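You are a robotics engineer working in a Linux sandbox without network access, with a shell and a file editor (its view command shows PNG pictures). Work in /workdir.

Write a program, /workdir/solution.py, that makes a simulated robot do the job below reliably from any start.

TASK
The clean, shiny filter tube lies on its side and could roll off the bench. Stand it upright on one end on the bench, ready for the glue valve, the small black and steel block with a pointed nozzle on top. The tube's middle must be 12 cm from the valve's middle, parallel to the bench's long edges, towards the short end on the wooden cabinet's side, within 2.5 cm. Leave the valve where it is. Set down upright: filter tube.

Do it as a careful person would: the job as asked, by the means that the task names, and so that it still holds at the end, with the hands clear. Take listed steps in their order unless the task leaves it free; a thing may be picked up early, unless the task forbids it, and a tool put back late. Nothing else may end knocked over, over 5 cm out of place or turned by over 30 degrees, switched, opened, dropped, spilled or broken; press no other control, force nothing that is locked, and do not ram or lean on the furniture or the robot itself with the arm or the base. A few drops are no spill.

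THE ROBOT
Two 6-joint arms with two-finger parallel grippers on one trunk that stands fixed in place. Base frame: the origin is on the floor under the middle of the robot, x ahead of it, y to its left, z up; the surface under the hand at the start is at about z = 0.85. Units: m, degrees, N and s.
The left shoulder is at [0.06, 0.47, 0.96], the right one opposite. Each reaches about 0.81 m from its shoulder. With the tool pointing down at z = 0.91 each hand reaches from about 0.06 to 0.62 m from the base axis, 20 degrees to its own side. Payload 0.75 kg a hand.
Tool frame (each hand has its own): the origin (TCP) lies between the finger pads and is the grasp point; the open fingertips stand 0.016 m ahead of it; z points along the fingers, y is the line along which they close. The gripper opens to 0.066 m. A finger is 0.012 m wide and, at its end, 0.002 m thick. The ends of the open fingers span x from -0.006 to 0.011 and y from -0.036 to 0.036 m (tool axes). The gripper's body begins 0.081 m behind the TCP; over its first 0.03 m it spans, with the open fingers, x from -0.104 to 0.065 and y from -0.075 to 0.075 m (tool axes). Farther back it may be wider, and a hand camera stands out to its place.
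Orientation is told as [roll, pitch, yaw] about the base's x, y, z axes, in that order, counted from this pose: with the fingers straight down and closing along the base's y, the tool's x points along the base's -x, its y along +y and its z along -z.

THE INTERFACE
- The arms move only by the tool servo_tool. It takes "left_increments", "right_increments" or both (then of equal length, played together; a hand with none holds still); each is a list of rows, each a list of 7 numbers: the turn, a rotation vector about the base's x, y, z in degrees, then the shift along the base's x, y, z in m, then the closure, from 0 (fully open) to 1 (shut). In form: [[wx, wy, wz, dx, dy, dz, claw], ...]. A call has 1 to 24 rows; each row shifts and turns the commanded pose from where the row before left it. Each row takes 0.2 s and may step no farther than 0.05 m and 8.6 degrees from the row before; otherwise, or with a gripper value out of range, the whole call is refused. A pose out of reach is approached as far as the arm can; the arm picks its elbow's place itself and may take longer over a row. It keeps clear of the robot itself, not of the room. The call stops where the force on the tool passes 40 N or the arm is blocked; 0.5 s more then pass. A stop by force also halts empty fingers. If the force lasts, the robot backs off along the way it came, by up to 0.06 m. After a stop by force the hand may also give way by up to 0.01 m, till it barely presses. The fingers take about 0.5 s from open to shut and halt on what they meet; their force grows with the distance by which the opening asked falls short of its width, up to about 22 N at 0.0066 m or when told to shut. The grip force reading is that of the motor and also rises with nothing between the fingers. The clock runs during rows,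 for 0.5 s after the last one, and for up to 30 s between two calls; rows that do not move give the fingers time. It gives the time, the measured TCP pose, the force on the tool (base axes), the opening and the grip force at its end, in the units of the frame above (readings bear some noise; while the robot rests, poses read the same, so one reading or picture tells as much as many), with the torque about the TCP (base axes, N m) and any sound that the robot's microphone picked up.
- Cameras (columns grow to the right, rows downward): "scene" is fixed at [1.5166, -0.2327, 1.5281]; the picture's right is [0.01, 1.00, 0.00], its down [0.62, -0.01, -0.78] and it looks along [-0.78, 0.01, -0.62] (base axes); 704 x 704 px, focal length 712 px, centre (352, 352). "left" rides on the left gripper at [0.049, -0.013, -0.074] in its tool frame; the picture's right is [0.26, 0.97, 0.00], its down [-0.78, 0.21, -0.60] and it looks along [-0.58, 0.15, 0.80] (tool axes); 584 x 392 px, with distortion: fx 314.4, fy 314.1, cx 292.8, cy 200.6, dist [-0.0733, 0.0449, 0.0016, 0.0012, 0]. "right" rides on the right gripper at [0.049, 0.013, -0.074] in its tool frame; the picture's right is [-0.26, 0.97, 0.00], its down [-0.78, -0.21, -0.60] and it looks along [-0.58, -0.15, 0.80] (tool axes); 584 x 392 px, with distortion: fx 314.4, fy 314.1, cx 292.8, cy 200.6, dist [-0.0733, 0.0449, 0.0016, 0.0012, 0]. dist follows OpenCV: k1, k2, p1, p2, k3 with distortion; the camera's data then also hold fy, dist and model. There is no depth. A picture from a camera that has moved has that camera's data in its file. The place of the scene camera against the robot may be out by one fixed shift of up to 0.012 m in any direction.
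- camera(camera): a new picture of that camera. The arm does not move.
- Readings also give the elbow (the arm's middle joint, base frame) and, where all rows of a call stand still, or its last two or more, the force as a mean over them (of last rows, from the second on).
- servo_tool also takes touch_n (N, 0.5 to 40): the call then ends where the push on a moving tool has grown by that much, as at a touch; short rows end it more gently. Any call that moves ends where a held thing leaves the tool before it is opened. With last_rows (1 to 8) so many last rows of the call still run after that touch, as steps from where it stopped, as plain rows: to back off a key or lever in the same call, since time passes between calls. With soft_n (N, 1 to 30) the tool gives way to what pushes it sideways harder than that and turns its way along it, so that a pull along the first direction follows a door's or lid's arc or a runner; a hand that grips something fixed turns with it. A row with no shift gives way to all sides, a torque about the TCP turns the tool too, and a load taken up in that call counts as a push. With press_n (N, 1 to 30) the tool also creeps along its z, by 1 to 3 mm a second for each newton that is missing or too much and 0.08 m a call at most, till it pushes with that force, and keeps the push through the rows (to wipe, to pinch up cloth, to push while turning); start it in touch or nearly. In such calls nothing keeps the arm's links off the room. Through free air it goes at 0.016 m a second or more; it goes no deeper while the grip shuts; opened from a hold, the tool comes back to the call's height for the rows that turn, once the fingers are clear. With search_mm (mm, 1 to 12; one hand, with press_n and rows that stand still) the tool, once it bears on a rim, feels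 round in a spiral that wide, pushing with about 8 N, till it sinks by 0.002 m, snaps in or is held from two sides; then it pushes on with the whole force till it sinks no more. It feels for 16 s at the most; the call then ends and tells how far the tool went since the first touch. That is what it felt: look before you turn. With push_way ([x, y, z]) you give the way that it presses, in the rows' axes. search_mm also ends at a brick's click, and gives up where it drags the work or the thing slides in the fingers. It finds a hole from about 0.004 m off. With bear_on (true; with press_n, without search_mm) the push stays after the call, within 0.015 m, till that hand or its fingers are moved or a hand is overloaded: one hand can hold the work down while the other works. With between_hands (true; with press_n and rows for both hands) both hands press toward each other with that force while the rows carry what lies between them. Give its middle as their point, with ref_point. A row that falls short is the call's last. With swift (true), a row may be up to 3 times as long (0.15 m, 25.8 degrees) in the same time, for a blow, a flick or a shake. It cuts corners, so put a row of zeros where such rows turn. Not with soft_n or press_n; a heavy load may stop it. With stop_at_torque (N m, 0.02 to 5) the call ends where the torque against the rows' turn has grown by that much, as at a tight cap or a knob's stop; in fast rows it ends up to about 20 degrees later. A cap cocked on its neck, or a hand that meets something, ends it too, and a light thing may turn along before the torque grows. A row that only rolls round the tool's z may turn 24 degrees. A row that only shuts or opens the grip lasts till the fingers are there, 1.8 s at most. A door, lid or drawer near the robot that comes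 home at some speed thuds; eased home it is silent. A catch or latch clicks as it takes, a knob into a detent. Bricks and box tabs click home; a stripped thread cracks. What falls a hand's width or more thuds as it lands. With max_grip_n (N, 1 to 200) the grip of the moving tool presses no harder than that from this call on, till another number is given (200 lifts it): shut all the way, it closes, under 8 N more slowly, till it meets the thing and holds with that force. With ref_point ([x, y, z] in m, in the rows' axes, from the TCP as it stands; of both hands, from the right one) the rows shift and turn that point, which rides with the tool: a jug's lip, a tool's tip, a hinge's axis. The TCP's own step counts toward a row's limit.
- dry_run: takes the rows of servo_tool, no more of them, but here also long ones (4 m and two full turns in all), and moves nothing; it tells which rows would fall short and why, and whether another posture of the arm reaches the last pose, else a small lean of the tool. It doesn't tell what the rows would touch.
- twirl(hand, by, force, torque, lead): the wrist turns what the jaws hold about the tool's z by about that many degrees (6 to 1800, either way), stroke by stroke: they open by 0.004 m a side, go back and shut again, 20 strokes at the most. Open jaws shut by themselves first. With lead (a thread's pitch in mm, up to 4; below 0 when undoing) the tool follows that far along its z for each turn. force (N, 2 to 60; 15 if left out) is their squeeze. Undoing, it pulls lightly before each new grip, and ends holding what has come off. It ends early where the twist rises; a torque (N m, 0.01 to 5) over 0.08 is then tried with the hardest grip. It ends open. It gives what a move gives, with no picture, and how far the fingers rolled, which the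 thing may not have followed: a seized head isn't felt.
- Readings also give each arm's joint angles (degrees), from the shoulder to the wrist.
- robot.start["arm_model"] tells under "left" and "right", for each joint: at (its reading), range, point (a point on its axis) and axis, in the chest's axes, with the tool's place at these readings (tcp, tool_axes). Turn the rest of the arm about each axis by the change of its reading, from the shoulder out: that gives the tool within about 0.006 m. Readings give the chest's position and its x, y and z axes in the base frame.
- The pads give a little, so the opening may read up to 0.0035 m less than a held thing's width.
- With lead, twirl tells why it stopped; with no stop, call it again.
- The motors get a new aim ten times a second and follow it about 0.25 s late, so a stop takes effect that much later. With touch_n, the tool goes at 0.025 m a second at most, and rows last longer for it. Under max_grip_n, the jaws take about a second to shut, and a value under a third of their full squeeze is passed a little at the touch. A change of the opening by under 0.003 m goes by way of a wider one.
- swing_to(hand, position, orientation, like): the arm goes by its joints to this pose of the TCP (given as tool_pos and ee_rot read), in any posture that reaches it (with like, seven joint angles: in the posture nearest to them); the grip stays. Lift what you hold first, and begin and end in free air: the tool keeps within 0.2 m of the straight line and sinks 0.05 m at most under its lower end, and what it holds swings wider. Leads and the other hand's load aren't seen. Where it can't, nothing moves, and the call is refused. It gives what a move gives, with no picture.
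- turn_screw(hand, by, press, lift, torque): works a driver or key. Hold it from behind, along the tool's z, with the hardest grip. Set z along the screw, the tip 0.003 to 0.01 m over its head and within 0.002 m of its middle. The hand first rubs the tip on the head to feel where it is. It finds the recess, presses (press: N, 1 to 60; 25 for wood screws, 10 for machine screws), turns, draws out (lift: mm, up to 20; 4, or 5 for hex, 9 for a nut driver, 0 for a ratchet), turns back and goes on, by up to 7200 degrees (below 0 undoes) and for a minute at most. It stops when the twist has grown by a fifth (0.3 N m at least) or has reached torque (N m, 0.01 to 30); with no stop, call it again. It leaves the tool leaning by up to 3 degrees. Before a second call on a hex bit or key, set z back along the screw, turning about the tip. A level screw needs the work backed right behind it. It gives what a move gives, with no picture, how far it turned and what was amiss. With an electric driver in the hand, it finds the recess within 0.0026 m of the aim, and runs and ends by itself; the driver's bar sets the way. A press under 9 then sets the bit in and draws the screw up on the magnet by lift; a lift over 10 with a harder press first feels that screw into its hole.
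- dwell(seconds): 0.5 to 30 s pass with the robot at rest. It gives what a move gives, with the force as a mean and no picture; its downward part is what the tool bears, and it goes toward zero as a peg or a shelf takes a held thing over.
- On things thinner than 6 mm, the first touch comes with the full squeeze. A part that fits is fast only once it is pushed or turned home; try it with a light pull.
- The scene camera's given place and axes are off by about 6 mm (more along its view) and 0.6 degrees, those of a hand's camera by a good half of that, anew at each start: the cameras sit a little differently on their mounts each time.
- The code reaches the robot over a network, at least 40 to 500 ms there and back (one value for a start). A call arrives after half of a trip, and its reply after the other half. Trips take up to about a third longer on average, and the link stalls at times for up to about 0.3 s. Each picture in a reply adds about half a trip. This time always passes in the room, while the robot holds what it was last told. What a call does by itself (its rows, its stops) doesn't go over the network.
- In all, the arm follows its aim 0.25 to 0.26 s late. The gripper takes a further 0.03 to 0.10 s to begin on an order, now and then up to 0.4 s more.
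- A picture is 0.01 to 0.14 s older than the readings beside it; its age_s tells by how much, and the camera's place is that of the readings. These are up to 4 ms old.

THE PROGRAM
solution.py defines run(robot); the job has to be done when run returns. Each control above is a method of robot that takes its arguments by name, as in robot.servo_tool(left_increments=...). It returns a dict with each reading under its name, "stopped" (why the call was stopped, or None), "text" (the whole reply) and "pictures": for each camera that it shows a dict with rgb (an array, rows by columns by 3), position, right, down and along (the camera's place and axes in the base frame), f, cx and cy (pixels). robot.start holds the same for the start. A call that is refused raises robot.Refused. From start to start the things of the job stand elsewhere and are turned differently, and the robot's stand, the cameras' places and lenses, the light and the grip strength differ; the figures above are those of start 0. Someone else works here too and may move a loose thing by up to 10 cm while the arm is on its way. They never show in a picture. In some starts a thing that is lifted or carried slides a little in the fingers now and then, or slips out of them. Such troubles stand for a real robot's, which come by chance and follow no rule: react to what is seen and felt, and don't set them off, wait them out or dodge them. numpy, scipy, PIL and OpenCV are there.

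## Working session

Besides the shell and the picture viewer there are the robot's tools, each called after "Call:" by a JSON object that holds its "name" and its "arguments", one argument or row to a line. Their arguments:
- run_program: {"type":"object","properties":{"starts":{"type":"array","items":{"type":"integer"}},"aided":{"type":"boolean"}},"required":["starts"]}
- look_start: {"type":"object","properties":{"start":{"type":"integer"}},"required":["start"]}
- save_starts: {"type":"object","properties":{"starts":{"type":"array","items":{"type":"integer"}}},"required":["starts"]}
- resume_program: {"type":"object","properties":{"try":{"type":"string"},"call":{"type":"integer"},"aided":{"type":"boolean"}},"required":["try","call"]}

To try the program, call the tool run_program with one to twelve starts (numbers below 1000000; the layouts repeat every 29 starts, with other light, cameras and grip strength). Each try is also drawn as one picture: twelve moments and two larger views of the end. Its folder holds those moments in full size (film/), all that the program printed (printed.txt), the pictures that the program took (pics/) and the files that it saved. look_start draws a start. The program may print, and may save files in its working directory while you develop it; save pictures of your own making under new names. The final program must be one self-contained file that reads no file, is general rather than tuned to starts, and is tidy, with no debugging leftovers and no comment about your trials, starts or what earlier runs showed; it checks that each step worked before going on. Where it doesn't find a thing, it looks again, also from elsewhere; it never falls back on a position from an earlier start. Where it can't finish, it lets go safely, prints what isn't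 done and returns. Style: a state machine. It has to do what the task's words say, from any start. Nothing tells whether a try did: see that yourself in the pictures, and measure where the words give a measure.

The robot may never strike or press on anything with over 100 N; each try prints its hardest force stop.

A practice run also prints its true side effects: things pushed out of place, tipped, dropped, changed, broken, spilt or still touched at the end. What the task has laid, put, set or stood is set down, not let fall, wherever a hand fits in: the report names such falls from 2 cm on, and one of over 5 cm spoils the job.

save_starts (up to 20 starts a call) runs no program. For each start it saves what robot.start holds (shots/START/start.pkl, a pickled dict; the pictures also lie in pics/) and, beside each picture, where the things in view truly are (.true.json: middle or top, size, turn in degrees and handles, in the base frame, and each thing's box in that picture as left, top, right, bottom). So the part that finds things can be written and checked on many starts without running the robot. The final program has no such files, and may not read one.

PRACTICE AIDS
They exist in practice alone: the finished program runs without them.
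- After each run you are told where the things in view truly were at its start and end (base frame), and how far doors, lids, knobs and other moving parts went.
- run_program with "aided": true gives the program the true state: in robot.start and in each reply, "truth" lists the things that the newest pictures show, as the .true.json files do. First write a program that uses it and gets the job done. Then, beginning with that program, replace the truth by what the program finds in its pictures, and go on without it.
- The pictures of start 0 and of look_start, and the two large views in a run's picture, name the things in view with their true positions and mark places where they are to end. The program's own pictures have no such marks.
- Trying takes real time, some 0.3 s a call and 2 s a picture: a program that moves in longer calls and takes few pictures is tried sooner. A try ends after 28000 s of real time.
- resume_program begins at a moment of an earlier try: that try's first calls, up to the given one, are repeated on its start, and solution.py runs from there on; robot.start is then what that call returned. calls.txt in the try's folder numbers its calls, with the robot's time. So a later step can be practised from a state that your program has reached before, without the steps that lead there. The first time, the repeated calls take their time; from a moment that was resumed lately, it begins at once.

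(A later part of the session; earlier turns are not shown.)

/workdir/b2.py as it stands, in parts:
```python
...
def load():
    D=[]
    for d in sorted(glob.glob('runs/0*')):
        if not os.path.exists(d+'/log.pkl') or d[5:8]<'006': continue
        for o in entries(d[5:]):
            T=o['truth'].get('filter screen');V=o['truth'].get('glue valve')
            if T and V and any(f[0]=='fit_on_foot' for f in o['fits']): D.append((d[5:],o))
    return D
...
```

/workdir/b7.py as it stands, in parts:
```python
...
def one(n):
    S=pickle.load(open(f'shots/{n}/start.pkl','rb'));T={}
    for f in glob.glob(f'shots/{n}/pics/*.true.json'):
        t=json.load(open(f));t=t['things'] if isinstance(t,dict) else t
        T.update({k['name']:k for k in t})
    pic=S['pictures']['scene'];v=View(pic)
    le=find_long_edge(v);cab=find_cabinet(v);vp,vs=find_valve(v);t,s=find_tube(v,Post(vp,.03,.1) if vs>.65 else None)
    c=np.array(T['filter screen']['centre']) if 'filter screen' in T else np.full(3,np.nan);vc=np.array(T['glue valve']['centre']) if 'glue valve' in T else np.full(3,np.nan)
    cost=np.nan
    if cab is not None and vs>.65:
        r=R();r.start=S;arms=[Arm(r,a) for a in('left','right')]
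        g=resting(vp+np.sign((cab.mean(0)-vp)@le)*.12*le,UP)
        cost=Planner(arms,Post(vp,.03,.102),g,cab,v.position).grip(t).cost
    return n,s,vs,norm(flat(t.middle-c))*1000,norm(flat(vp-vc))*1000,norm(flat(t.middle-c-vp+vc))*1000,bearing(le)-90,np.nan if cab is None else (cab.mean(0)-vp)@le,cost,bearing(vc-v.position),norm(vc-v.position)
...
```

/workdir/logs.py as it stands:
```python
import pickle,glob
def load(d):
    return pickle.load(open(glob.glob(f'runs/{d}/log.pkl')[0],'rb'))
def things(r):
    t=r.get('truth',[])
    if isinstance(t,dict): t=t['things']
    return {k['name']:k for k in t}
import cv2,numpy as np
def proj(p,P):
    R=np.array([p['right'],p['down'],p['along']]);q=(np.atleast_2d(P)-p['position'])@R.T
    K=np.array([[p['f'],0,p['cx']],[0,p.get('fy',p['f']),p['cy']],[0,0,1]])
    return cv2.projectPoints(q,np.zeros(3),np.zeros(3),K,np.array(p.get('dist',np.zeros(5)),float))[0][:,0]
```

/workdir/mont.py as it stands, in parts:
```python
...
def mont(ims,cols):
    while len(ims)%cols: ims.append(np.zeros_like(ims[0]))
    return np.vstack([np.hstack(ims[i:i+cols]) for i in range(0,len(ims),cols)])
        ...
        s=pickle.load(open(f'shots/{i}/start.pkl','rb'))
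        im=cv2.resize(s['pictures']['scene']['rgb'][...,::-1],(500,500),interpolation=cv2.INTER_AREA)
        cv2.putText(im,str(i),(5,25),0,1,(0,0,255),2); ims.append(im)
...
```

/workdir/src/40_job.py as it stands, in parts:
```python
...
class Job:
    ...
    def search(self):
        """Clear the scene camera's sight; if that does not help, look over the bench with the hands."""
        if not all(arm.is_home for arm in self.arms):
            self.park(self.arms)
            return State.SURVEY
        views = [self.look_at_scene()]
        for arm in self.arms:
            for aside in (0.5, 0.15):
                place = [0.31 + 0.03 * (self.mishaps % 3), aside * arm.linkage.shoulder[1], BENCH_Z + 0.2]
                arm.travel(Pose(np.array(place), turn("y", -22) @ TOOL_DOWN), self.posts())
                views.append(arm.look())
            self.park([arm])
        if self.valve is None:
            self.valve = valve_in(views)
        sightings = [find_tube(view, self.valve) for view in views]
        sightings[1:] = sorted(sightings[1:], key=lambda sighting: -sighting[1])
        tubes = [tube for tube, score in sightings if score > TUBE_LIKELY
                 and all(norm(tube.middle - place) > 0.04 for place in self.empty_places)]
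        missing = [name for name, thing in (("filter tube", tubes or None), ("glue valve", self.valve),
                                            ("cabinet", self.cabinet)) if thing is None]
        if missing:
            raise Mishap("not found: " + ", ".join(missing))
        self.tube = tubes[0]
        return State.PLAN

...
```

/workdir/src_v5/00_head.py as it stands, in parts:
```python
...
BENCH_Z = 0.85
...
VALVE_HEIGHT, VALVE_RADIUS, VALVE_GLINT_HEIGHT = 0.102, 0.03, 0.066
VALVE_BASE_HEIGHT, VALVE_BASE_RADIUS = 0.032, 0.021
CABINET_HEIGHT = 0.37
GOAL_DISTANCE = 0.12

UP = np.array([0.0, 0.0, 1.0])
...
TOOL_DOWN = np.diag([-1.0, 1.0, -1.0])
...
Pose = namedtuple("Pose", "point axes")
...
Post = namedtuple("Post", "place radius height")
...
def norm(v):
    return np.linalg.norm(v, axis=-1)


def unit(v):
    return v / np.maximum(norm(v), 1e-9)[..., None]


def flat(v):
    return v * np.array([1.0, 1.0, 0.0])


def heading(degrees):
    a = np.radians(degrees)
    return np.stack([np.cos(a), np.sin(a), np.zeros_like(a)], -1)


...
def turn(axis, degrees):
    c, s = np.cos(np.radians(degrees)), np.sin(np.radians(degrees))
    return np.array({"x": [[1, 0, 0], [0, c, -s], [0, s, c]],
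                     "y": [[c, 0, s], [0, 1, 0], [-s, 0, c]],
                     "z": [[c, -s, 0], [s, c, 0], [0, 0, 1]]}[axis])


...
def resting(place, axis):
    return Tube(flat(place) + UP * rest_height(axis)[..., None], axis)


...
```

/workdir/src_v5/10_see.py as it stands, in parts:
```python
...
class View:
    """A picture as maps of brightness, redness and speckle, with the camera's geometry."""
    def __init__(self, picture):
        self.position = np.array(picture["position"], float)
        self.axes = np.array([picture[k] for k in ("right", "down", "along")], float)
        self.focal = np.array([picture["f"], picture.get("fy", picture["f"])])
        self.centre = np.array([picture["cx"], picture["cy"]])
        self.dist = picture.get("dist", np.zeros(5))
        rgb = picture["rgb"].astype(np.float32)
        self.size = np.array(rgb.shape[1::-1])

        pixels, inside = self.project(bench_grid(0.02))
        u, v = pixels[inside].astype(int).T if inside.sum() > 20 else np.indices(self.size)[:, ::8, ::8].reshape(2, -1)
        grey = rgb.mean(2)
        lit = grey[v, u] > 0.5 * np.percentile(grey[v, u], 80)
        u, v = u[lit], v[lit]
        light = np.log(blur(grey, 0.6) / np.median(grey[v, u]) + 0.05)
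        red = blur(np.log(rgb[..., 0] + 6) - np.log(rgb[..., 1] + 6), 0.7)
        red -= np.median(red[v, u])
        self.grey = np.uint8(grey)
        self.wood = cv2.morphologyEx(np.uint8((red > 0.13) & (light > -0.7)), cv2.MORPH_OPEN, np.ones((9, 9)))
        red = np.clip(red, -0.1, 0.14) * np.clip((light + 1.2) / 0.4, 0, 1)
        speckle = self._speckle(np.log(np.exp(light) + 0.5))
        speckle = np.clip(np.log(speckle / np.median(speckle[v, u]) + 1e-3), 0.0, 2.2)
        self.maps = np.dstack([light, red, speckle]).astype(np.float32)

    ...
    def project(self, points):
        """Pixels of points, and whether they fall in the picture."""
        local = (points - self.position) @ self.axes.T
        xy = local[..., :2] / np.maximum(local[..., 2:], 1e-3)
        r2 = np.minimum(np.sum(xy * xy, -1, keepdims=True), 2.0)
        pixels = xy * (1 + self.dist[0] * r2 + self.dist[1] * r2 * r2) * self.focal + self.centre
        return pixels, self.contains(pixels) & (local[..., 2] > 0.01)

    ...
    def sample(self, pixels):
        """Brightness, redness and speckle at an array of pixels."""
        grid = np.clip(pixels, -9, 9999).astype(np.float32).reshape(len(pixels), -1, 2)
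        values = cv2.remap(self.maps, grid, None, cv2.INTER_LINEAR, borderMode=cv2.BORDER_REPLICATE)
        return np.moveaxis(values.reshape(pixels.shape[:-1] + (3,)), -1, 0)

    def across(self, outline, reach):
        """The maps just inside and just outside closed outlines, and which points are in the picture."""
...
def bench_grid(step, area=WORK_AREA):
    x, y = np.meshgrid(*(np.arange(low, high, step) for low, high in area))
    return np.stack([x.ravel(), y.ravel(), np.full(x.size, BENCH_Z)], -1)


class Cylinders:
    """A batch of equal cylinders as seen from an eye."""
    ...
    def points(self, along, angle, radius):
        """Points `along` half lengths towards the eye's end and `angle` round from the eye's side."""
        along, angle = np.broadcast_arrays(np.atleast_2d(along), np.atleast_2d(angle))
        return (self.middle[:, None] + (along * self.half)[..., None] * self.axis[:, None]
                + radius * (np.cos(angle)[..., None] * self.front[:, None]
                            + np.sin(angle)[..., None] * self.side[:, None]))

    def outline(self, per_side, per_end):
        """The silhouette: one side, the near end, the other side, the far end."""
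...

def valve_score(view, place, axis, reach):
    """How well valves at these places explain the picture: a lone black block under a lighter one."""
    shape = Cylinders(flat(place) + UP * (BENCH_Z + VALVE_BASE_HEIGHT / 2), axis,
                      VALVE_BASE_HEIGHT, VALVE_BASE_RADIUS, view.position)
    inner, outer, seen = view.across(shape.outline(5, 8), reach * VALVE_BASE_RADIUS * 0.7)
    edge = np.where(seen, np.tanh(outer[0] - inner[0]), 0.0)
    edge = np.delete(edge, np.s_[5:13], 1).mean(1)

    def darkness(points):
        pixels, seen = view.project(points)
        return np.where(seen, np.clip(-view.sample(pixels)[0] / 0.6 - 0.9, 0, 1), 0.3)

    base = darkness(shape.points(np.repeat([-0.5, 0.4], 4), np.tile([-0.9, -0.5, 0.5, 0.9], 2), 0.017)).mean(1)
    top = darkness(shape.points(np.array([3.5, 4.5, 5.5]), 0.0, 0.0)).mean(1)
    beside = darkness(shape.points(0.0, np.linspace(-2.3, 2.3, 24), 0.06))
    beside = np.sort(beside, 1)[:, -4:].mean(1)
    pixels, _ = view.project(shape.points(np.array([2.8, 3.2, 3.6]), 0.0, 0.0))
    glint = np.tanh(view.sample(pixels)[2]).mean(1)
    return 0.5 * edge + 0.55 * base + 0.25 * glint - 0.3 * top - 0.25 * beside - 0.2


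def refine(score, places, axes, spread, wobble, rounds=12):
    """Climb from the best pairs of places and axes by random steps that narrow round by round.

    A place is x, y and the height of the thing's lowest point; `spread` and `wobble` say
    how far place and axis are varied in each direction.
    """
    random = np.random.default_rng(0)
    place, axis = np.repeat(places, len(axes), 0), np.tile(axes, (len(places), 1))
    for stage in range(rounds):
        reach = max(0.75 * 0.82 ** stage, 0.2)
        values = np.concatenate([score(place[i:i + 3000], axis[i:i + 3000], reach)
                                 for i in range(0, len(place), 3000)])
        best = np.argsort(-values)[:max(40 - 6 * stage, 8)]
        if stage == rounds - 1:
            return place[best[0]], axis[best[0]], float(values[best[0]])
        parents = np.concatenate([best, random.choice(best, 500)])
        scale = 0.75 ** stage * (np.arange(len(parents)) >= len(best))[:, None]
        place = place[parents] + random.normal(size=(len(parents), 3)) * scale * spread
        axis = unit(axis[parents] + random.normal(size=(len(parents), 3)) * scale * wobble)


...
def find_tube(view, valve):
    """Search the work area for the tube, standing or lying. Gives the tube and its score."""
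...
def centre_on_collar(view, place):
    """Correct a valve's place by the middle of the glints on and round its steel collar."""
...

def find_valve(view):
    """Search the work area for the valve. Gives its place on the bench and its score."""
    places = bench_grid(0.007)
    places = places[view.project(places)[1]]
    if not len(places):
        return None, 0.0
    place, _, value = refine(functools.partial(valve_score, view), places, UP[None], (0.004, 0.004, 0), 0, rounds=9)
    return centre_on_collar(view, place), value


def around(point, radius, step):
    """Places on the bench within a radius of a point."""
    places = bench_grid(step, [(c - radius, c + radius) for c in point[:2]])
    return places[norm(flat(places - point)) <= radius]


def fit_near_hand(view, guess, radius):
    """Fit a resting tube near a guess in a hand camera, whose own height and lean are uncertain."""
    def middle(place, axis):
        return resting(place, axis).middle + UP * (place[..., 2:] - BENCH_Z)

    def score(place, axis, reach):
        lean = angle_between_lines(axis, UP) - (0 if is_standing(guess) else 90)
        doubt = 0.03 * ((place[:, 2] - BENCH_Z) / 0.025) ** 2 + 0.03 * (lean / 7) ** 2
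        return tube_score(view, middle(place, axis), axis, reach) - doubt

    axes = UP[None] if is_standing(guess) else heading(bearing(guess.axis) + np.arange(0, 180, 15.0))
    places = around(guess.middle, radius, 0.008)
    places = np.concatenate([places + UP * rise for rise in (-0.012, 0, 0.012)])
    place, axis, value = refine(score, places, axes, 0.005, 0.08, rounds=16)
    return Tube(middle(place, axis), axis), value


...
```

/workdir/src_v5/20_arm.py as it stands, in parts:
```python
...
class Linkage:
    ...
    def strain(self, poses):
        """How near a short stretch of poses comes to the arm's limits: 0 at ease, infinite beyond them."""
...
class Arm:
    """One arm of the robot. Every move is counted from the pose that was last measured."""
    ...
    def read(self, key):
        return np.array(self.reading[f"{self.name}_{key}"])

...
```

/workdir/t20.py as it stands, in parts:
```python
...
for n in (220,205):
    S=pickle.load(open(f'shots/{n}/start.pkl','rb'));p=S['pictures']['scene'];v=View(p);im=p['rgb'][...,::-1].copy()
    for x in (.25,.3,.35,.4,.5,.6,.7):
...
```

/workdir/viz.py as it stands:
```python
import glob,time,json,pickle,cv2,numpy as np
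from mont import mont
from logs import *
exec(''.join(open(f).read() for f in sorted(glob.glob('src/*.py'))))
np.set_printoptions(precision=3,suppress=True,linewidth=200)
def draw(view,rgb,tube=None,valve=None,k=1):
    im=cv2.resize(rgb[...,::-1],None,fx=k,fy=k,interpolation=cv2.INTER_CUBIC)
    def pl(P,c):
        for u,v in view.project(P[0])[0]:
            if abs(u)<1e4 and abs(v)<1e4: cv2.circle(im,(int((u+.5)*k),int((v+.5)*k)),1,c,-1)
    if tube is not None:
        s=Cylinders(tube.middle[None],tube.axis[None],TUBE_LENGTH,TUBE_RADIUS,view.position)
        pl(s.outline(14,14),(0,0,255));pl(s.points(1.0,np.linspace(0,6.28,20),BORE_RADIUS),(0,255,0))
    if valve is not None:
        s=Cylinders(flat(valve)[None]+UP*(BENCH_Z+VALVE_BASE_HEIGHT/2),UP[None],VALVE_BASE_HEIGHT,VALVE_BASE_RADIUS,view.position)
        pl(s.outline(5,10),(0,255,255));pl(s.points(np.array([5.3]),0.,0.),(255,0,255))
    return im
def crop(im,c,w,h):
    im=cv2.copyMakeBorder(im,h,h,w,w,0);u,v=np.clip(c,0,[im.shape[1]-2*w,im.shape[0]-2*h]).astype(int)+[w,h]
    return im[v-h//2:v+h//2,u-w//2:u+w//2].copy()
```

```bash
cd /workdir && cat mont.py && cat > h3.py <<'EOF'
from viz import *
import sys,os
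out=[];tot=0
for n in sorted(int(d[6:]) for d in glob.glob('shots/*')):
    d=json.load(open(f'shots/{n}/pics/000_scene.json'));tot+=1
    if d['position'][1]<0.15: continue
    S=pickle.load(open(f'shots/{n}/start.pkl','rb'))
    T={}
    for f in glob.glob(f'shots/{n}/pics/*.true.json'):
        T.update({k['name']:k for k in json.load(open(f))['things']})
    pic=S['pictures']['scene'];v=View(pic)
    vp,vs=find_valve(v)
    if vs<.6: vp=flat(np.array(T['glue valve']['centre']))+UP*BENCH_Z
    g=resting(vp+[0,.12,0],UP)
    px,_=v.project(g.middle+UP*np.linspace(-.057,.057,20)[:,None]);u,w=px.astype(int).T
    hid=v.wood[w,u].mean()
    print(n,np.round(d['position'],2),round(vs,2),hid)
    im=crop(draw(v,pic['rgb'],g,vp,2),v.project(g.middle)[0]*2,200,200)
    cv2.putText(im,str(n),(2,14),0,.5,(0,0,255),1)
    out.append(im)
print(tot,len(out))
while len(out)%7: out.append(out[0]*0)
cv2.imwrite('v/i.png',np.vstack([np.hstack(out[i:i+7]) for i in range(0,len(out),7)]))
EOF
python h3.py
```

```text
import pickle,cv2,numpy as np,sys
def mont(ims,cols):
    while len(ims)%cols: ims.append(np.zeros_like(ims[0]))
    return np.vstack([np.hstack(ims[i:i+cols]) for i in range(0,len(ims),cols)])
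if __name__=='__main__':
  for k in range(0,40,12):
    ims=[]
    for i in range(k,min(k+12,40)):
        s=pickle.load(open(f'shots/{i}/start.pkl','rb'))
        im=cv2.resize(s['pictures']['scene']['rgb'][...,::-1],(500,500),interpolation=cv2.INTER_AREA)
        cv2.putText(im,str(i),(5,25),0,1,(0,0,255),2); ims.append(im)
    cv2.imwrite(f'v/scene{k}.png',mont(ims,4))
27 [1.15 0.59 2.04] 0.93 0.0
28 [0.8  0.57 1.74] 0.96 0.0
31 [0.55 0.54 1.76] 0.78 0.0
202 [0.8  0.46 1.82] 0.86 0.0
237 [0.69 0.49 1.84] 0.82 0.0
239 [0.93 0.57 1.83] 0.95 0.0
240 [0.99 0.54 1.87] 0.91 0.0
311 [0.95 0.5  1.83] 0.95 0.0
1000 [0.82 0.48 1.79] 0.85 0.0
1004 [1.03 0.73 1.96] 0.97 0.0
1011 [1.03 0.64 2.06] 0.92 0.0
1038 [0.91 0.54 1.77] 0.46 0.35
1040 [0.68 0.49 1.8 ] 0.79 0.0
3017 [0.85 0.52 1.8 ] 0.88 0.0
3041 [0.5  0.48 1.78] 0.85 0.0
3055 [0.43 0.87 1.9 ] 0.88 0.0
3080 [0.92 0.48 1.82] 0.96 0.0
3126 [0.84 0.5  1.81] 0.84 0.0
3130 [0.38 0.96 1.81] 0.84 0.0
3160 [1.04 0.32 1.82] 0.94 0.0
320 20
```

View /workdir/v/i.png

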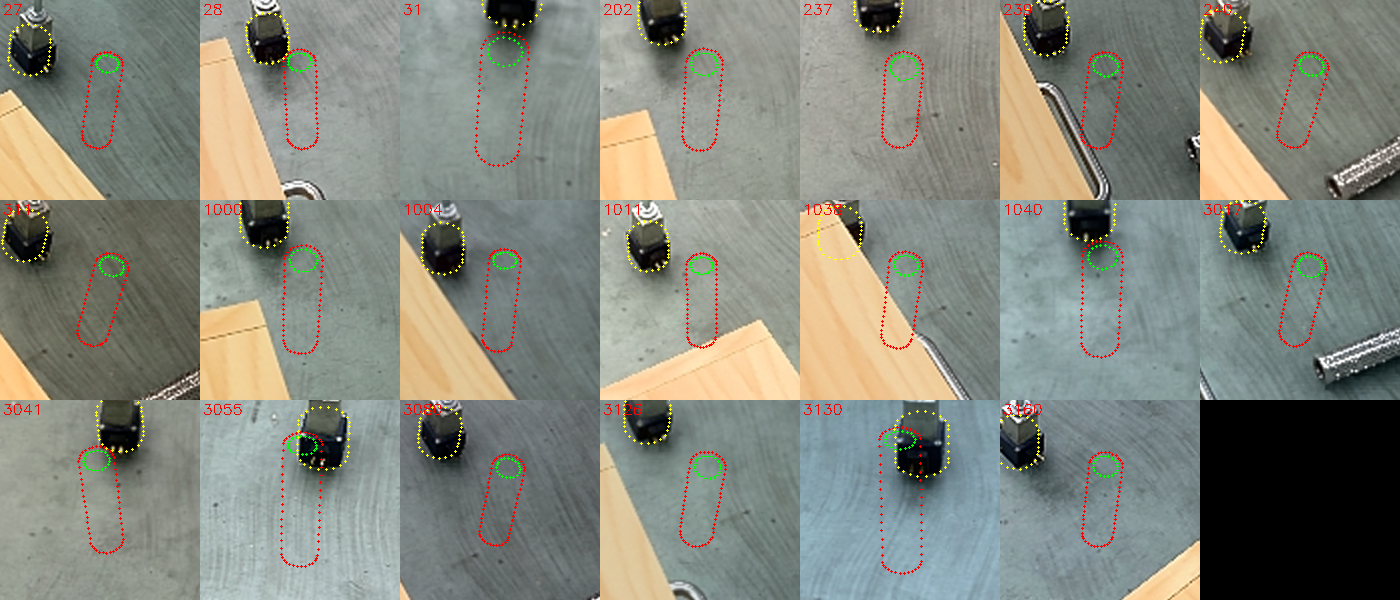

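```bash
cd /workdir && cat build.sh; ls; cat tw_search.py; cat > h4.py <<'EOF'
import sys, os
from viz import *
from PIL import Image
def load(f):
    d=json.load(open(f[:-4]+'.json'));d['rgb']=np.array(Image.open(f).convert('RGB'));return d
if __name__=='__main__':
  run=sys.argv[1]
  fs=sorted(glob.glob(f'runs/{run}/pics/*.png'), key=lambda f:int(os.path.basename(f).split('_')[0]))
  out=[]
  for f in fs:
    d=load(f)
    if 'scene' in f or abs(d['position'][2]-1.1)>.04 or not -.6>d['along'][2]>-.7 and not -.45>d['along'][2]>-.6 or d['position'][0]>.32: continue
    out.append(f)
  ims=[]
  for f in out[:4]+out[-8:]:
    d=load(f);v=View(d)
    p,s=find_valve(v)
    t,ts=find_tube(v,Post(p,VALVE_RADIUS,VALVE_HEIGHT))
    print(os.path.basename(f), np.round(p,3), round(s,2), np.round(t.middle,3), np.round(t.axis,2), round(ts,2), t.middle-p)
    ims.append(cv2.resize(draw(v,d['rgb'],t,p),None,fx=.6,fy=.6,interpolation=cv2.INTER_AREA))
  cv2.imwrite('v/i.png',mont(ims,4))
EOF
python h4.py 030_start1038
```

```text
#!/bin/bash
# build.sh [final] [extra]
cd /workdir
if [ "$1" = final ]; then cat src/*.py > solution.py; else cat src/*.py dev.py $2 > solution.py; fi
python -c "import ast;ast.parse(open('solution.py').read())"
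b1.py
b10.py
b2.py
b3.py
b4.py
b5.py
b6.py
b7.py
b8.py
b9.py
build.sh
c1.py
dev.py
e1.py
e2.py
exp_common.py
f1.pkl
f1.py
f1_fit.py
f1_fit_old.py
f1m.py
g1.py
g2.py
g3.py
g4.py
g5.py
g6.py
h1.py
h2.py
h3.py
h4.py
h5.py
held.pkl
held2.pkl
kin.py
lg.py
logs.py
m2.py
mont.py
p1.py
p2.py
pics
runs
s1.py
shots
show.py
solution.py
src
src_v1
src_v2
src_v3
src_v4
src_v5
start0
sumup.py
t1.py
t10.py
t11.py
t12.py
t13.py
t14.py
t2.py
t20.py
t3.py
t4.py
t5.py
t6.py
t7.py
t8.py
t9.py
tab.py
tw_blind.py
tw_far.py
tw_giveup.py
tw_hand.py
tw_holds.py
tw_lean.py
tw_regrip.py
tw_search.py
tw_slack.py
tw_slide.py
v
viz.py


def TWEAK(job):
    blind = [True]
    def dull(name):
        f = globals()[name]
        def g(view, *a):
            r = f(view, *a)
            return (r[0], 0.2) if blind[0] and view.size[0] == view.size[1] else r
        globals()[name] = g
    dull('find_tube'); dull('find_valve')
    grip = job.grip
    def g():
        blind[0] = False
        job.valve = None
        job.look_at_scene()
        print('sees'); raise SystemExit
    job.grip = lambda: (print('reached grip'), State.END)[1]
010_left.png [ 0.766 -0.113  0.85 ] 0.34 [0.403 0.188 0.864] [1.   0.04 0.  ] 0.5 [-0.363  0.3    0.014]
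013_left.png [ 0.53  -0.022  0.85 ] 0.44 [0.429 0.18  0.864] [ 1.   -0.04  0.  ] 0.62 [-0.101  0.202  0.014]
017_right.png [ 0.51  -0.129  0.85 ] 0.18 [ 0.763 -0.188  0.864] [-0.11  0.99  0.  ] 0.33 [ 0.253 -0.059  0.014]
019_right.png [ 0.604 -0.084  0.85 ] 0.89 [0.462 0.146 0.864] [-1.    0.04  0.  ] 0.6 [-0.142  0.231  0.014]
1200_left.png [ 0.535 -0.014  0.85 ] 0.27 [0.669 0.284 0.864] [-0.14  0.99  0.  ] 0.27 [0.133 0.298 0.014]
1202_left.png [0.692 0.466 0.85 ] 0.39 [0.733 0.076 0.864] [-0.12  0.99  0.  ] 0.33 [ 0.041 -0.389  0.014]
1205_right.png [ 0.531 -0.135  0.85 ] 0.17 [ 0.753 -0.186  0.864] [-0.12  0.99  0.  ] 0.31 [ 0.221 -0.051  0.014]
1207_right.png [ 0.597 -0.081  0.85 ] 0.88 [0.647 0.005 0.907] [0. 0. 1.] 0.47 [0.05  0.086 0.057]
1266_left.png [ 0.537 -0.016  0.85 ] 0.33 [0.715 0.145 0.864] [-0.46  0.89  0.  ] 0.29 [0.178 0.161 0.014]
1268_left.png [0.684 0.46  0.85 ] 0.36 [0.554 0.048 0.907] [0. 0. 1.] 0.3 [-0.13  -0.413  0.057]
1271_right.png [ 0.531 -0.133  0.85 ] 0.18 [ 0.755 -0.188  0.864] [-0.07  1.    0.  ] 0.3 [ 0.224 -0.054  0.014]
1273_right.png [ 0.597 -0.081  0.85 ] 0.9 [0.644 0.005 0.907] [0. 0. 1.] 0.5 [0.048 0.086 0.057]
```

View /workdir/v/i.png

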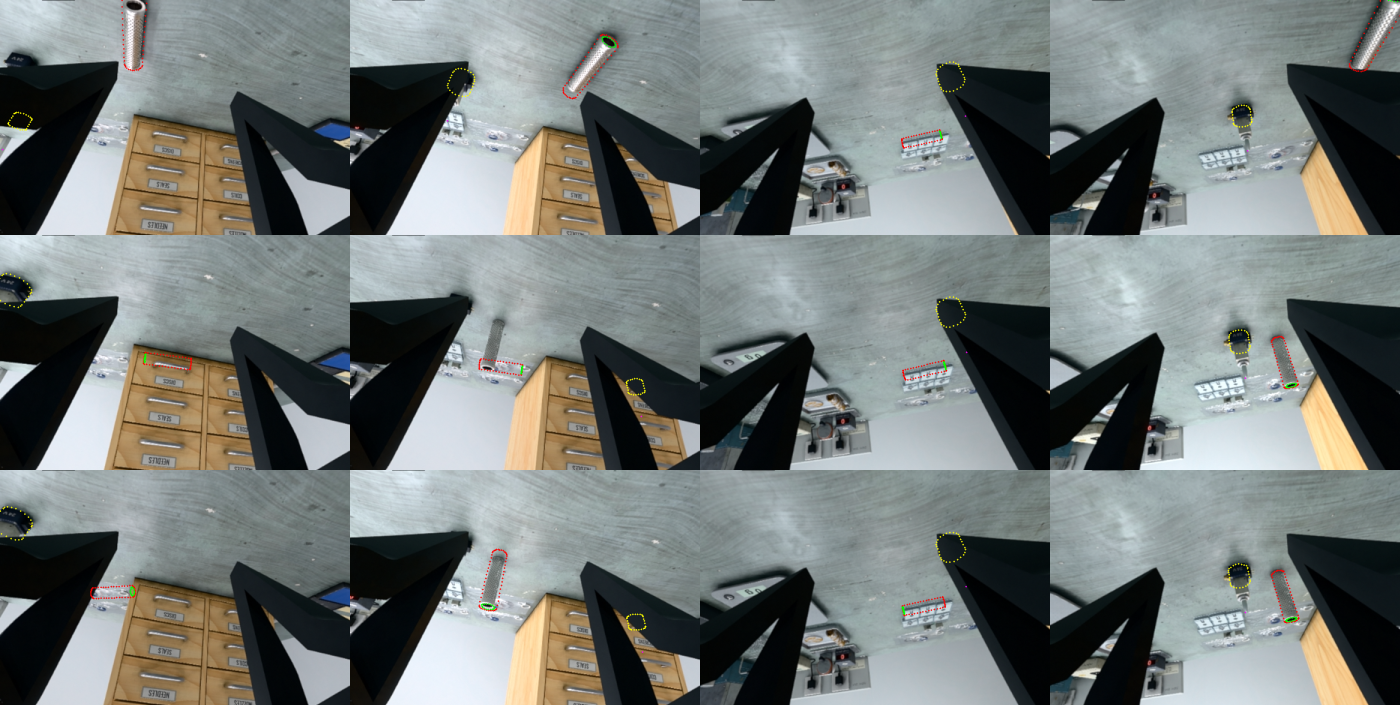

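```bash
cd /workdir && cat dev.py && cat > h6.py <<'EOF'
from viz import *
import itertools
class R: pass
S=pickle.load(open('shots/1038/start.pkl','rb'));r=R();r.start=S
arms=[Arm(r,a) for a in('left','right')]
CAM={'left':([0.049,-0.013,-0.074],[[0.26,0.97,0],[-0.78,0.21,-0.6],[-0.58,0.15,0.8]]),'right':([0.049,0.013,-0.074],[[-0.26,0.97,0],[-0.78,-0.21,-0.6],[-0.58,-0.15,0.8]])}
mask={};V={}
for a in CAM:
    g=np.median([pickle.load(open(f'shots/{n}/start.pkl','rb'))['pictures'][a]['rgb'].mean(2) for n in range(200,215)],0)
    mask[a]=cv2.dilate(np.uint8(g<45),np.ones((13,13)));V[a]=View(S['pictures'][a])
cases=[]
for n in range(200,229):
    T={}
    for f in glob.glob(f'shots/{n}/pics/*.true.json'): T.update({k['name']:k for k in json.load(open(f))['things']})
    cases.append((flat(np.array(T['glue valve']['centre']))+UP*BENCH_Z,np.array(T['filter screen']['centre']),T['filter screen']['yaw']))
def vis(a,pose,P):
    v=V[a];v.position=pose.point+pose.axes@CAM[a][0];v.axes=np.array(CAM[a][1])@pose.axes.T
    px,seen=v.project(P);u,w=np.where(seen[...,None],px,0).astype(int).transpose(2,0,1)
    return (seen&(mask[a][w,u]==0)).mean(1)
rng=np.random.default_rng(0)
vp=np.array([c[0] for c in cases]*8)+flat(rng.normal(size=(29*8,3)))*.015
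tp=np.array([c[1] for c in cases]*8)+flat(rng.normal(size=(29*8,3)))*.025;ta=heading(rng.uniform(0,180,29*8))
PV=vp[:,None]+np.array([(x,y,z) for x,y in((-.02,0),(0,.02),(0,-.02)) for z in(0,.03)]+[(0,0,.06),(0,0,.08)])
PG=vp[:,None]+[0,.12,0]+UP*np.linspace(0,.114,8)[:,None]
PT=tp[:,None]+ta[:,None]*np.linspace(-.057,.057,8)[:,None]
def cover(a,pose):
    v=vis(a,pose,PV)>.99;return v,v&(vis(a,pose,PG)>.99),v&(vis(a,pose,PT)>.85),vis(a,pose,PT)>.85
if __name__=='__main__':
    print(vp.min(0),vp.max(0),tp.min(0),tp.max(0))
    def total(specs):
        C=np.array([cover(arm.name,Pose(np.array([x,aside*arm.linkage.shoulder[1],BENCH_Z+z]),turn('z',-yaw*np.sign(arm.linkage.shoulder[1]))@turn('y',-p)@TOOL_DOWN)) for arm in arms for x,aside,z,p,yaw in specs])
        return C.any(0).mean(1),C.sum(0).mean(1)
    print(total([(.31,.5,.2,22,0),(.31,.15,.2,22,0)]))
    cand=[]
    for s in itertools.product((.28,.34,.4),(0,.15,.3,.5),(.2,.26,.32),(10,22,35,45),(0,20)):
        x,aside,z,p,yaw=s;arm=arms[0]
        pose=Pose(np.array([x,aside*.47,BENCH_Z+z]),turn('z',-yaw)@turn('y',-p)@TOOL_DOWN)
        st=arm.linkage.strain([pose])
        if st<1.1: cand.append((s,total([s])))
    for k in (1,2):
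        for s,t in sorted(cand,key=lambda c:-c[1][0][k])[:10]: print(k,s,t)
EOF
python h6.py
```

```text
# ---- practice-only logging
import pickle, time as _time
_run = run
def run(robot):
    log = []
    class Spy:
        start = robot.start
        Refused = robot.Refused
        def __getattr__(s, name):
            def call(**kw):
                r = getattr(robot, name)(**kw)
                keep = {k: v for k, v in r.items() if k not in ('text', 'truth', 'pictures')}
                t = r.get('truth', [])
                t = t.get('things', []) if isinstance(t, dict) else t
                keep['truth'] = [k for k in t if k['name'] in ('filter screen', 'glue valve')]
                keep['pictures'] = {c: {**p, 'rgb': cv2.imencode('.png', p['rgb'])[1]} for c, p in r.get('pictures', {}).items()}
                log.append(('call', name, kw, keep))
                return r
            return call
    job = Job(Spy())
    trace = []
    def wrap(name):
        f = getattr(job, name)
        def g():
            trace.append(name[:4]); t0 = _time.process_time()
            log.append(('state', name))
            try:
                return f()
            except Exception as e:
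                trace.append('!' + str(e)[:90]); log.append(('mishap', str(e)))
                raise
            finally:
                w = job.way
                log.append(('after', name, dict(cpu=_time.process_time() - t0, shift=job.shift.copy(), tube=job.tube and tuple(job.tube), valve=job.valve and job.valve.place,
                    way=w and (w.cost, w.arm.name, tuple(w.hold), tuple(w.tube), w.approach))))
        setattr(job, name, g)
    for s in State:
        if s is not State.END: wrap(s.name.lower())
    def spy(name):
        f = globals()[name]
        def g(*a):
            r = f(*a); log.append(('fit', name, tuple(r[0]) if isinstance(r[0], Tube) else r[0], r[1])); return r
        globals()[name] = g
    for n in ('find_tube', 'find_valve', 'fit_near_hand', 'fit_on_foot', 'fit_in_fingers'): spy(n)
    if 'TWEAK' in globals(): TWEAK(job)
    if hasattr(job, 'held_look'): wrap('held_look')
    try:
        job.run()
    finally:
        print(' '.join(trace))
        pickle.dump(log, open('log.pkl', 'wb'))
[ 0.435 -0.306  0.85 ] [ 0.649 -0.008  0.85 ] [ 0.363 -0.026  0.864] [0.525 0.23  0.864]
(array([0.996, 0.504, 0.289, 0.991]), array([1.237, 0.504, 0.289, 2.   ]))
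1 (0.34, 0.3, 0.32, 22, 20) (array([0.94 , 0.901, 0.491, 0.53 ]), array([1.284, 1.034, 0.591, 0.888]))
1 (0.28, 0.3, 0.32, 35, 20) (array([0.884, 0.884, 0.216, 0.224]), array([1.5  , 1.401, 0.353, 0.409]))
1 (0.28, 0.3, 0.26, 35, 20) (array([0.888, 0.879, 0.586, 0.664]), array([1.228, 0.97 , 0.759, 1.254]))
1 (0.28, 0.15, 0.32, 35, 20) (array([0.875, 0.875, 0.203, 0.211]), array([1.552, 1.53 , 0.358, 0.392]))
1 (0.28, 0.15, 0.26, 35, 20) (array([0.953, 0.871, 0.621, 0.651]), array([1.478, 1.332, 0.888, 1.241]))
1 (0.28, 0, 0.32, 35, 20) (array([0.858, 0.858, 0.185, 0.198]), array([1.625, 1.625, 0.319, 0.358]))
1 (0.28, 0, 0.26, 35, 20) (array([0.944, 0.849, 0.573, 0.621]), array([1.672, 1.405, 0.944, 1.159]))
1 (0.28, 0.3, 0.2, 45, 20) (array([0.862, 0.845, 0.453, 0.586]), array([1.289, 0.922, 0.651, 1.065]))
1 (0.28, 0, 0.2, 10, 20) (array([0.841, 0.841, 0.362, 0.728]), array([1.017, 0.914, 0.366, 0.849]))
1 (0.28, 0.15, 0.2, 45, 20) (array([0.961, 0.828, 0.565, 0.608]), array([1.534, 1.302, 0.819, 1.103]))
2 (0.28, 0, 0.26, 22, 20) (array([0.948, 0.759, 0.918, 0.987]), array([1.177, 0.845, 1.121, 1.862]))
2 (0.28, 0, 0.2, 35, 20) (array([0.892, 0.616, 0.806, 0.966]), array([1.108, 0.707, 0.966, 1.784]))
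2 (0.28, 0.15, 0.32, 22, 20) (array([0.793, 0.733, 0.759, 0.978]), array([1.25 , 1.159, 1.138, 1.845]))
2 (0.28, 0.3, 0.32, 22, 20) (array([0.858, 0.78 , 0.746, 0.978]), array([1.013, 0.845, 0.858, 1.772]))
2 (0.28, 0.5, 0.32, 22, 20) (array([0.901, 0.461, 0.707, 0.974]), array([0.918, 0.466, 0.72 , 1.746]))
2 (0.28, 0, 0.2, 22, 20) (array([0.828, 0.72 , 0.694, 0.948]), array([0.948, 0.728, 0.728, 1.435]))
2 (0.28, 0.15, 0.26, 35, 20) (array([0.953, 0.871, 0.621, 0.651]), array([1.478, 1.332, 0.888, 1.241]))
2 (0.34, 0, 0.2, 22, 20) (array([0.754, 0.573, 0.608, 0.905]), array([0.909, 0.608, 0.668, 1.483]))
2 (0.28, 0.5, 0.26, 35, 20) (array([0.978, 0.526, 0.603, 0.651]), array([1.289, 0.573, 0.767, 1.211]))
2 (0.28, 0.3, 0.26, 35, 20) (array([0.888, 0.879, 0.586, 0.664]), array([1.228, 0.97 , 0.759, 1.254]))
```

```bash
cd /workdir && cat logs.py lg.py sumup.py; ls runs | sed 's/_start.*//' | uniq -c | tr '\n' ' '; cat > h7.py <<'EOF'
import glob,pickle,numpy as np
moved=0;n=0;F=[];G=[]
for f in sorted(glob.glob('runs/*/log.pkl')):
    if int(f[5:8])<12: continue
    try: L=pickle.load(open(f,'rb'))
    except Exception as e: continue
    vt=[];shift=np.zeros(3);state=None
    for e in L:
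        if e[0]=='call':
            for k in e[3].get('truth',[]):
                if k['name']=='glue valve': vt.append(np.array(k['centre']))
        if e[0]=='state': state=e[1]
        if e[0]=='after' and 'shift' in e[2]: shift=e[2]['shift']
        if e[0]=='fit' and e[1]=='find_valve' and vt and state!='search':
            d=np.linalg.norm((e[2]-shift-vt[-1])[:2])
            (F if d>.06 else G).append((e[3],d,state,f[5:-8]))
    if vt:
        n+=1
        if np.ptp(np.array(vt),axis=0).max()>.01: print('moved',f,vt[0],vt[-1])
print(n,len(F),len(G))
for x in sorted(F)[::-1][:15]: print(x)
print(np.percentile([g[0] for g in G],[0,1,5,25,50]))
EOF
python h7.py
```

```text
import pickle,glob
def load(d):
    return pickle.load(open(glob.glob(f'runs/{d}/log.pkl')[0],'rb'))
def things(r):
    t=r.get('truth',[])
    if isinstance(t,dict): t=t['things']
    return {k['name']:k for k in t}
import cv2,numpy as np
def proj(p,P):
    R=np.array([p['right'],p['down'],p['along']]);q=(np.atleast_2d(P)-p['position'])@R.T
    K=np.array([[p['f'],0,p['cx']],[0,p.get('fy',p['f']),p['cy']],[0,0,1]])
    return cv2.projectPoints(q,np.zeros(3),np.zeros(3),K,np.array(p.get('dist',np.zeros(5)),float))[0][:,0]
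from viz import *
def entries(d):
    """yield (state, call number, picture name, picture dict, reply, following fits, after, last servo reply)"""
    L=pickle.load(open(f'runs/{d}/log.pkl','rb'));st=None;n=0;out=[];prev=None;shift=np.zeros(3);last=None;cur=[]
    for e in L:
        if e[0]=='state': st=e[1];cur=[]
        elif e[0]=='call':
            n+=1
            if e[1]=='servo_tool': last=e[3]
            for c,p in e[3]['pictures'].items():
                p=dict(p);p['rgb']=cv2.imdecode(p['rgb'],1)
                out.append(dict(state=st,n=n,cam=c,pic=p,truth={k['name']:k for k in e[3]['truth']},fits=[],shift=shift,last=last,prev=prev));cur.append(out[-1])
        elif e[0]=='fit' and out: out[-1]['fits'].append(e[1:])
        elif e[0]=='after':
            shift=e[2]['shift'];prev=e[2]
            for o in cur: o['after']=e[2]
    return out
def view_of(o):
    v=View(o['pic'])
    if o['cam']=='scene': v.position=v.position+o['shift']
    return v
from lg import *
import sys,os
for d in sorted(glob.glob('runs/'+sys.argv[1])):
    L=pickle.load(open(d+'/log.pkl','rb'));T=V=None;rel=[];fmax=0;gap=9;st=None
    for e in L:
        if e[0]=='state':
            st=e[1]
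            if st=='release' and T and abs(T['tilt']-90)>45: rel.append(min(T['tilt'],180-T['tilt']))
        if e[0]=='call':
            t={k['name']:k for k in e[3]['truth']};T=t.get('filter screen',T);V=t.get('glue valve',V)
            if e[1]=='servo_tool':
                h='left' if 'left_increments' in e[2] else 'right';fmax=max(fmax,e[3][h+'_wrist_force'][2])
    m=(np.array(T['centre'])-V['centre']-[0,.12,0])*1000
    sc=[e[3] for e in L if e[0]=='fit' and e[1]=='fit_on_foot']
    print(d[5:],'miss %.0f'%norm(m[:2]),'tilt',T['tilt'],'release leans',rel,'Fz %.0f'%fmax,'foot',np.round(sc,2))
      1 003       6 004       2 005       2 006       8 007      12 008       8 009       8 010       6 014       2 015      12 016       2 017       6 018      12 019       6 020       8 021       8 022       8 023      12 024      12 025       6 026      12 027      10 028      10 029       9 030 98 1 842
(0.7652576565742493, np.float64(0.46478582036757343), 'approach', '023_start220')
[0.57324487 0.66769112 0.69178548 0.75248182 0.83770454]
```

```bash
cd /workdir && rm -rf src_v6 && cp -r src src_v6 && python - <<'EOF'
import re
p='src/10_see.py';s=open(p).read()
old=s[s.index('def valve_score('):s.index('def refine(')]
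new='''def valve_score(view, place, axis, reach, behind_wood):
    """How well valves at these places explain the picture: a lone black block under a lighter one.

    Where the picture shows wood, the block counts as matched to the degree `behind_wood`.
    """
    shape = Cylinders(flat(place) + UP * (BENCH_Z + VALVE_BASE_HEIGHT / 2), axis,
                      VALVE_BASE_HEIGHT, VALVE_BASE_RADIUS, view.position)
    inner, outer, seen = view.across(shape.outline(5, 8), reach * VALVE_BASE_RADIUS * 0.7)
    edge = np.where(inner[1] > WOOD_RED, behind_wood, seen * np.tanh(outer[0] - inner[0]))
    edge = np.delete(edge, np.s_[5:13], 1).mean(1)

    def darkness(points, on_wood=0.0):
        pixels, seen = view.project(points)
        light, red, _ = view.sample(pixels)
        return np.where(seen, np.where(red > WOOD_RED, on_wood, np.clip(-light / 0.6 - 0.9, 0, 1)), 0.3)

    base = shape.points(np.repeat([-0.5, 0.4], 4), np.tile([-0.9, -0.5, 0.5, 0.9], 2), 0.017)
    base = darkness(base, behind_wood).mean(1)
    top = darkness(shape.points(np.array([3.5, 4.5, 5.5]), 0.0, 0.0)).mean(1)
    beside = darkness(shape.points(0.0, np.linspace(-2.3, 2.3, 24), 0.06))
    beside = np.sort(beside, 1)[:, -4:].mean(1)
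    pixels, _ = view.project(shape.points(np.array([2.8, 3.2, 3.6]), 0.0, 0.0))
    glint = np.tanh(view.sample(pixels)[2]).mean(1)
    return 0.5 * edge + 0.55 * base + 0.25 * glint - 0.3 * top - 0.25 * beside - 0.2


'''
s=s.replace(old,new)
old=s[s.index('def find_valve('):s.index('def fit_near_hand(')]
new='''def around(point, radius, step):
    """Places on the bench within a radius of a point."""
    places = bench_grid(step, [(c - radius, c + radius) for c in point[:2]])
    return places[norm(flat(places - point)) <= radius]


def find_valve(view, near=None):
    """Search the work area for the valve, or search near a place for one that the cabinet partly hides.

    Gives its place on the bench and its score.
    """
    places = bench_grid(0.007) if near is None else around(near, 0.08, 0.004)
    places = places[view.project(places)[1]]
    if not len(places):
        return None, 0.0
    score = functools.partial(valve_score, view, behind_wood=0.0 if near is None else BW)
    place, _, value = refine(score, places, UP[None], (0.004, 0.004, 0), 0, rounds=9)
    return centre_on_collar(view, place), value


'''
s=s.replace(old,new)
s=s.replace("red > 0.13","red > WOOD_RED")
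open(p,'w').write(s)
p='src/00_head.py';s=open(p).read()
s=s.replace("CABINET_HEIGHT = 0.37\n","CABINET_HEIGHT, WOOD_RED = 0.37, 0.13\nBW = 0.5\n")
open(p,'w').write(s)
EOF
cat > h8.py <<'EOF'
import viz
from viz import *
import sys,multiprocessing as mp
NS=[27,28,31,202,237,239,240,311,1000,1004,1011,1040,3017,3041,3055,3080,3126,3130,3160]
def case(n,k):
    pic=dict(pickle.load(open(f'shots/{n}/start.pkl','rb'))['pictures']['scene']);v=View(pic)
    rng=np.random.default_rng(n*10+k)
    if n==1038: return pic,np.array([.576,-.052,.85])+[-0.009,-0.008,0],np.array([.604,-.084,.85]),0
    p0,_=find_valve(v)
    h=[.012,.025,.04,.055][k];c=v.project(p0+UP*h)[0];d=unit(v.project(p0)[0]-c);a=np.radians(rng.uniform(-20,70))
    nrm=np.array([[np.cos(a),-np.sin(a)],[np.sin(a),np.cos(a)]])@d
    u,w=np.meshgrid(np.arange(704),np.arange(704));m=np.clip((u-c[0])*nrm[0]+(w-c[1])*nrm[1]+.5,0,1)*(np.hypot(u-c[0],w-c[1])<70)
    col=np.percentile(pic['rgb'][v.wood>0],60,axis=0)
    pic['rgb']=np.uint8(np.clip(pic['rgb']*(1-m[...,None])+m[...,None]*(col+rng.normal(size=(704,704,3))*2),0,255))
    return pic,p0,p0+flat(rng.normal(size=3))*.025,h
def one(a):
    pic,p0,rough,h=case(*a);v=View(pic);out=[h]
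    p,s=find_valve(v);out+=[s,norm(p-p0)*1000]
    for bw in (.3,.5,.7):
        viz.BW=bw
        p,s=find_valve(v,rough);out+=[s,norm(p-p0)*1000]
        if bw==.5: im=crop(draw(v,pic['rgb'],None,p,3),v.project(p0+UP*.04)[0]*3,140,180);cv2.putText(im,'%.2f %.0f'%tuple(out[-2:]),(2,14),0,.5,(0,0,255),1)
    return out,im
if __name__=='__main__':
    cv2.setNumThreads(1)
    R=mp.Pool().map(one,[(1038,0)]+[(n,k) for k in range(4) for n in NS])
    A=np.array([r[0] for r in R]);print(A[0])
    for h in np.unique(A[1:,0]): print(h);print(np.percentile(A[A[:,0]==h][:,1:],[0,50,85,100],axis=0))
    cv2.imwrite('v/i.png',mont([r[1] for r in R[:1]+R[20:69]],10))
EOF
python h8.py
```

```text
[  0.      0.462 371.924   0.568   5.804   0.696   6.134   0.826   6.127]
0.012
[[  0.415  17.672   0.469   0.072   0.593   0.01    0.779   0.05 ]
 [  0.536 261.538   0.581   0.744   0.71    0.589   0.815   0.872]
 [  0.58  353.705   0.66    1.714   0.763   1.734   0.874   4.054]
 [  0.709 430.533   0.667   3.897   0.777   4.223   0.888  49.977]]
0.025
[[  0.39   18.093   0.37    0.164   0.571   0.053   0.779   0.018]
 [  0.444 290.231   0.496   1.687   0.631   1.273   0.792   2.666]
 [  0.558 396.159   0.592  13.44    0.712   2.606   0.841  11.505]
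 [  0.709 430.48    0.656  17.243   0.767  12.066   0.878  38.534]]
0.04
[[  0.393 205.354   0.359   0.709   0.569   0.706   0.779   0.585]
 [  0.444 290.235   0.381  14.412   0.572   3.908   0.779   4.814]
 [  0.559 396.13    0.447  17.885   0.602   7.32    0.785   6.693]
 [  0.709 430.49    0.602  24.088   0.724  16.129   0.854   8.024]]
0.055
[[  0.392 205.35    0.359   1.575   0.569   0.375   0.77    0.766]
 [  0.444 290.862   0.359   5.41    0.569   4.231   0.779   4.262]
 [  0.559 396.16    0.367  17.979   0.569   5.724   0.779  10.054]
 [  0.708 430.48    0.373  25.426   0.578  25.48    0.779  25.415]]
```

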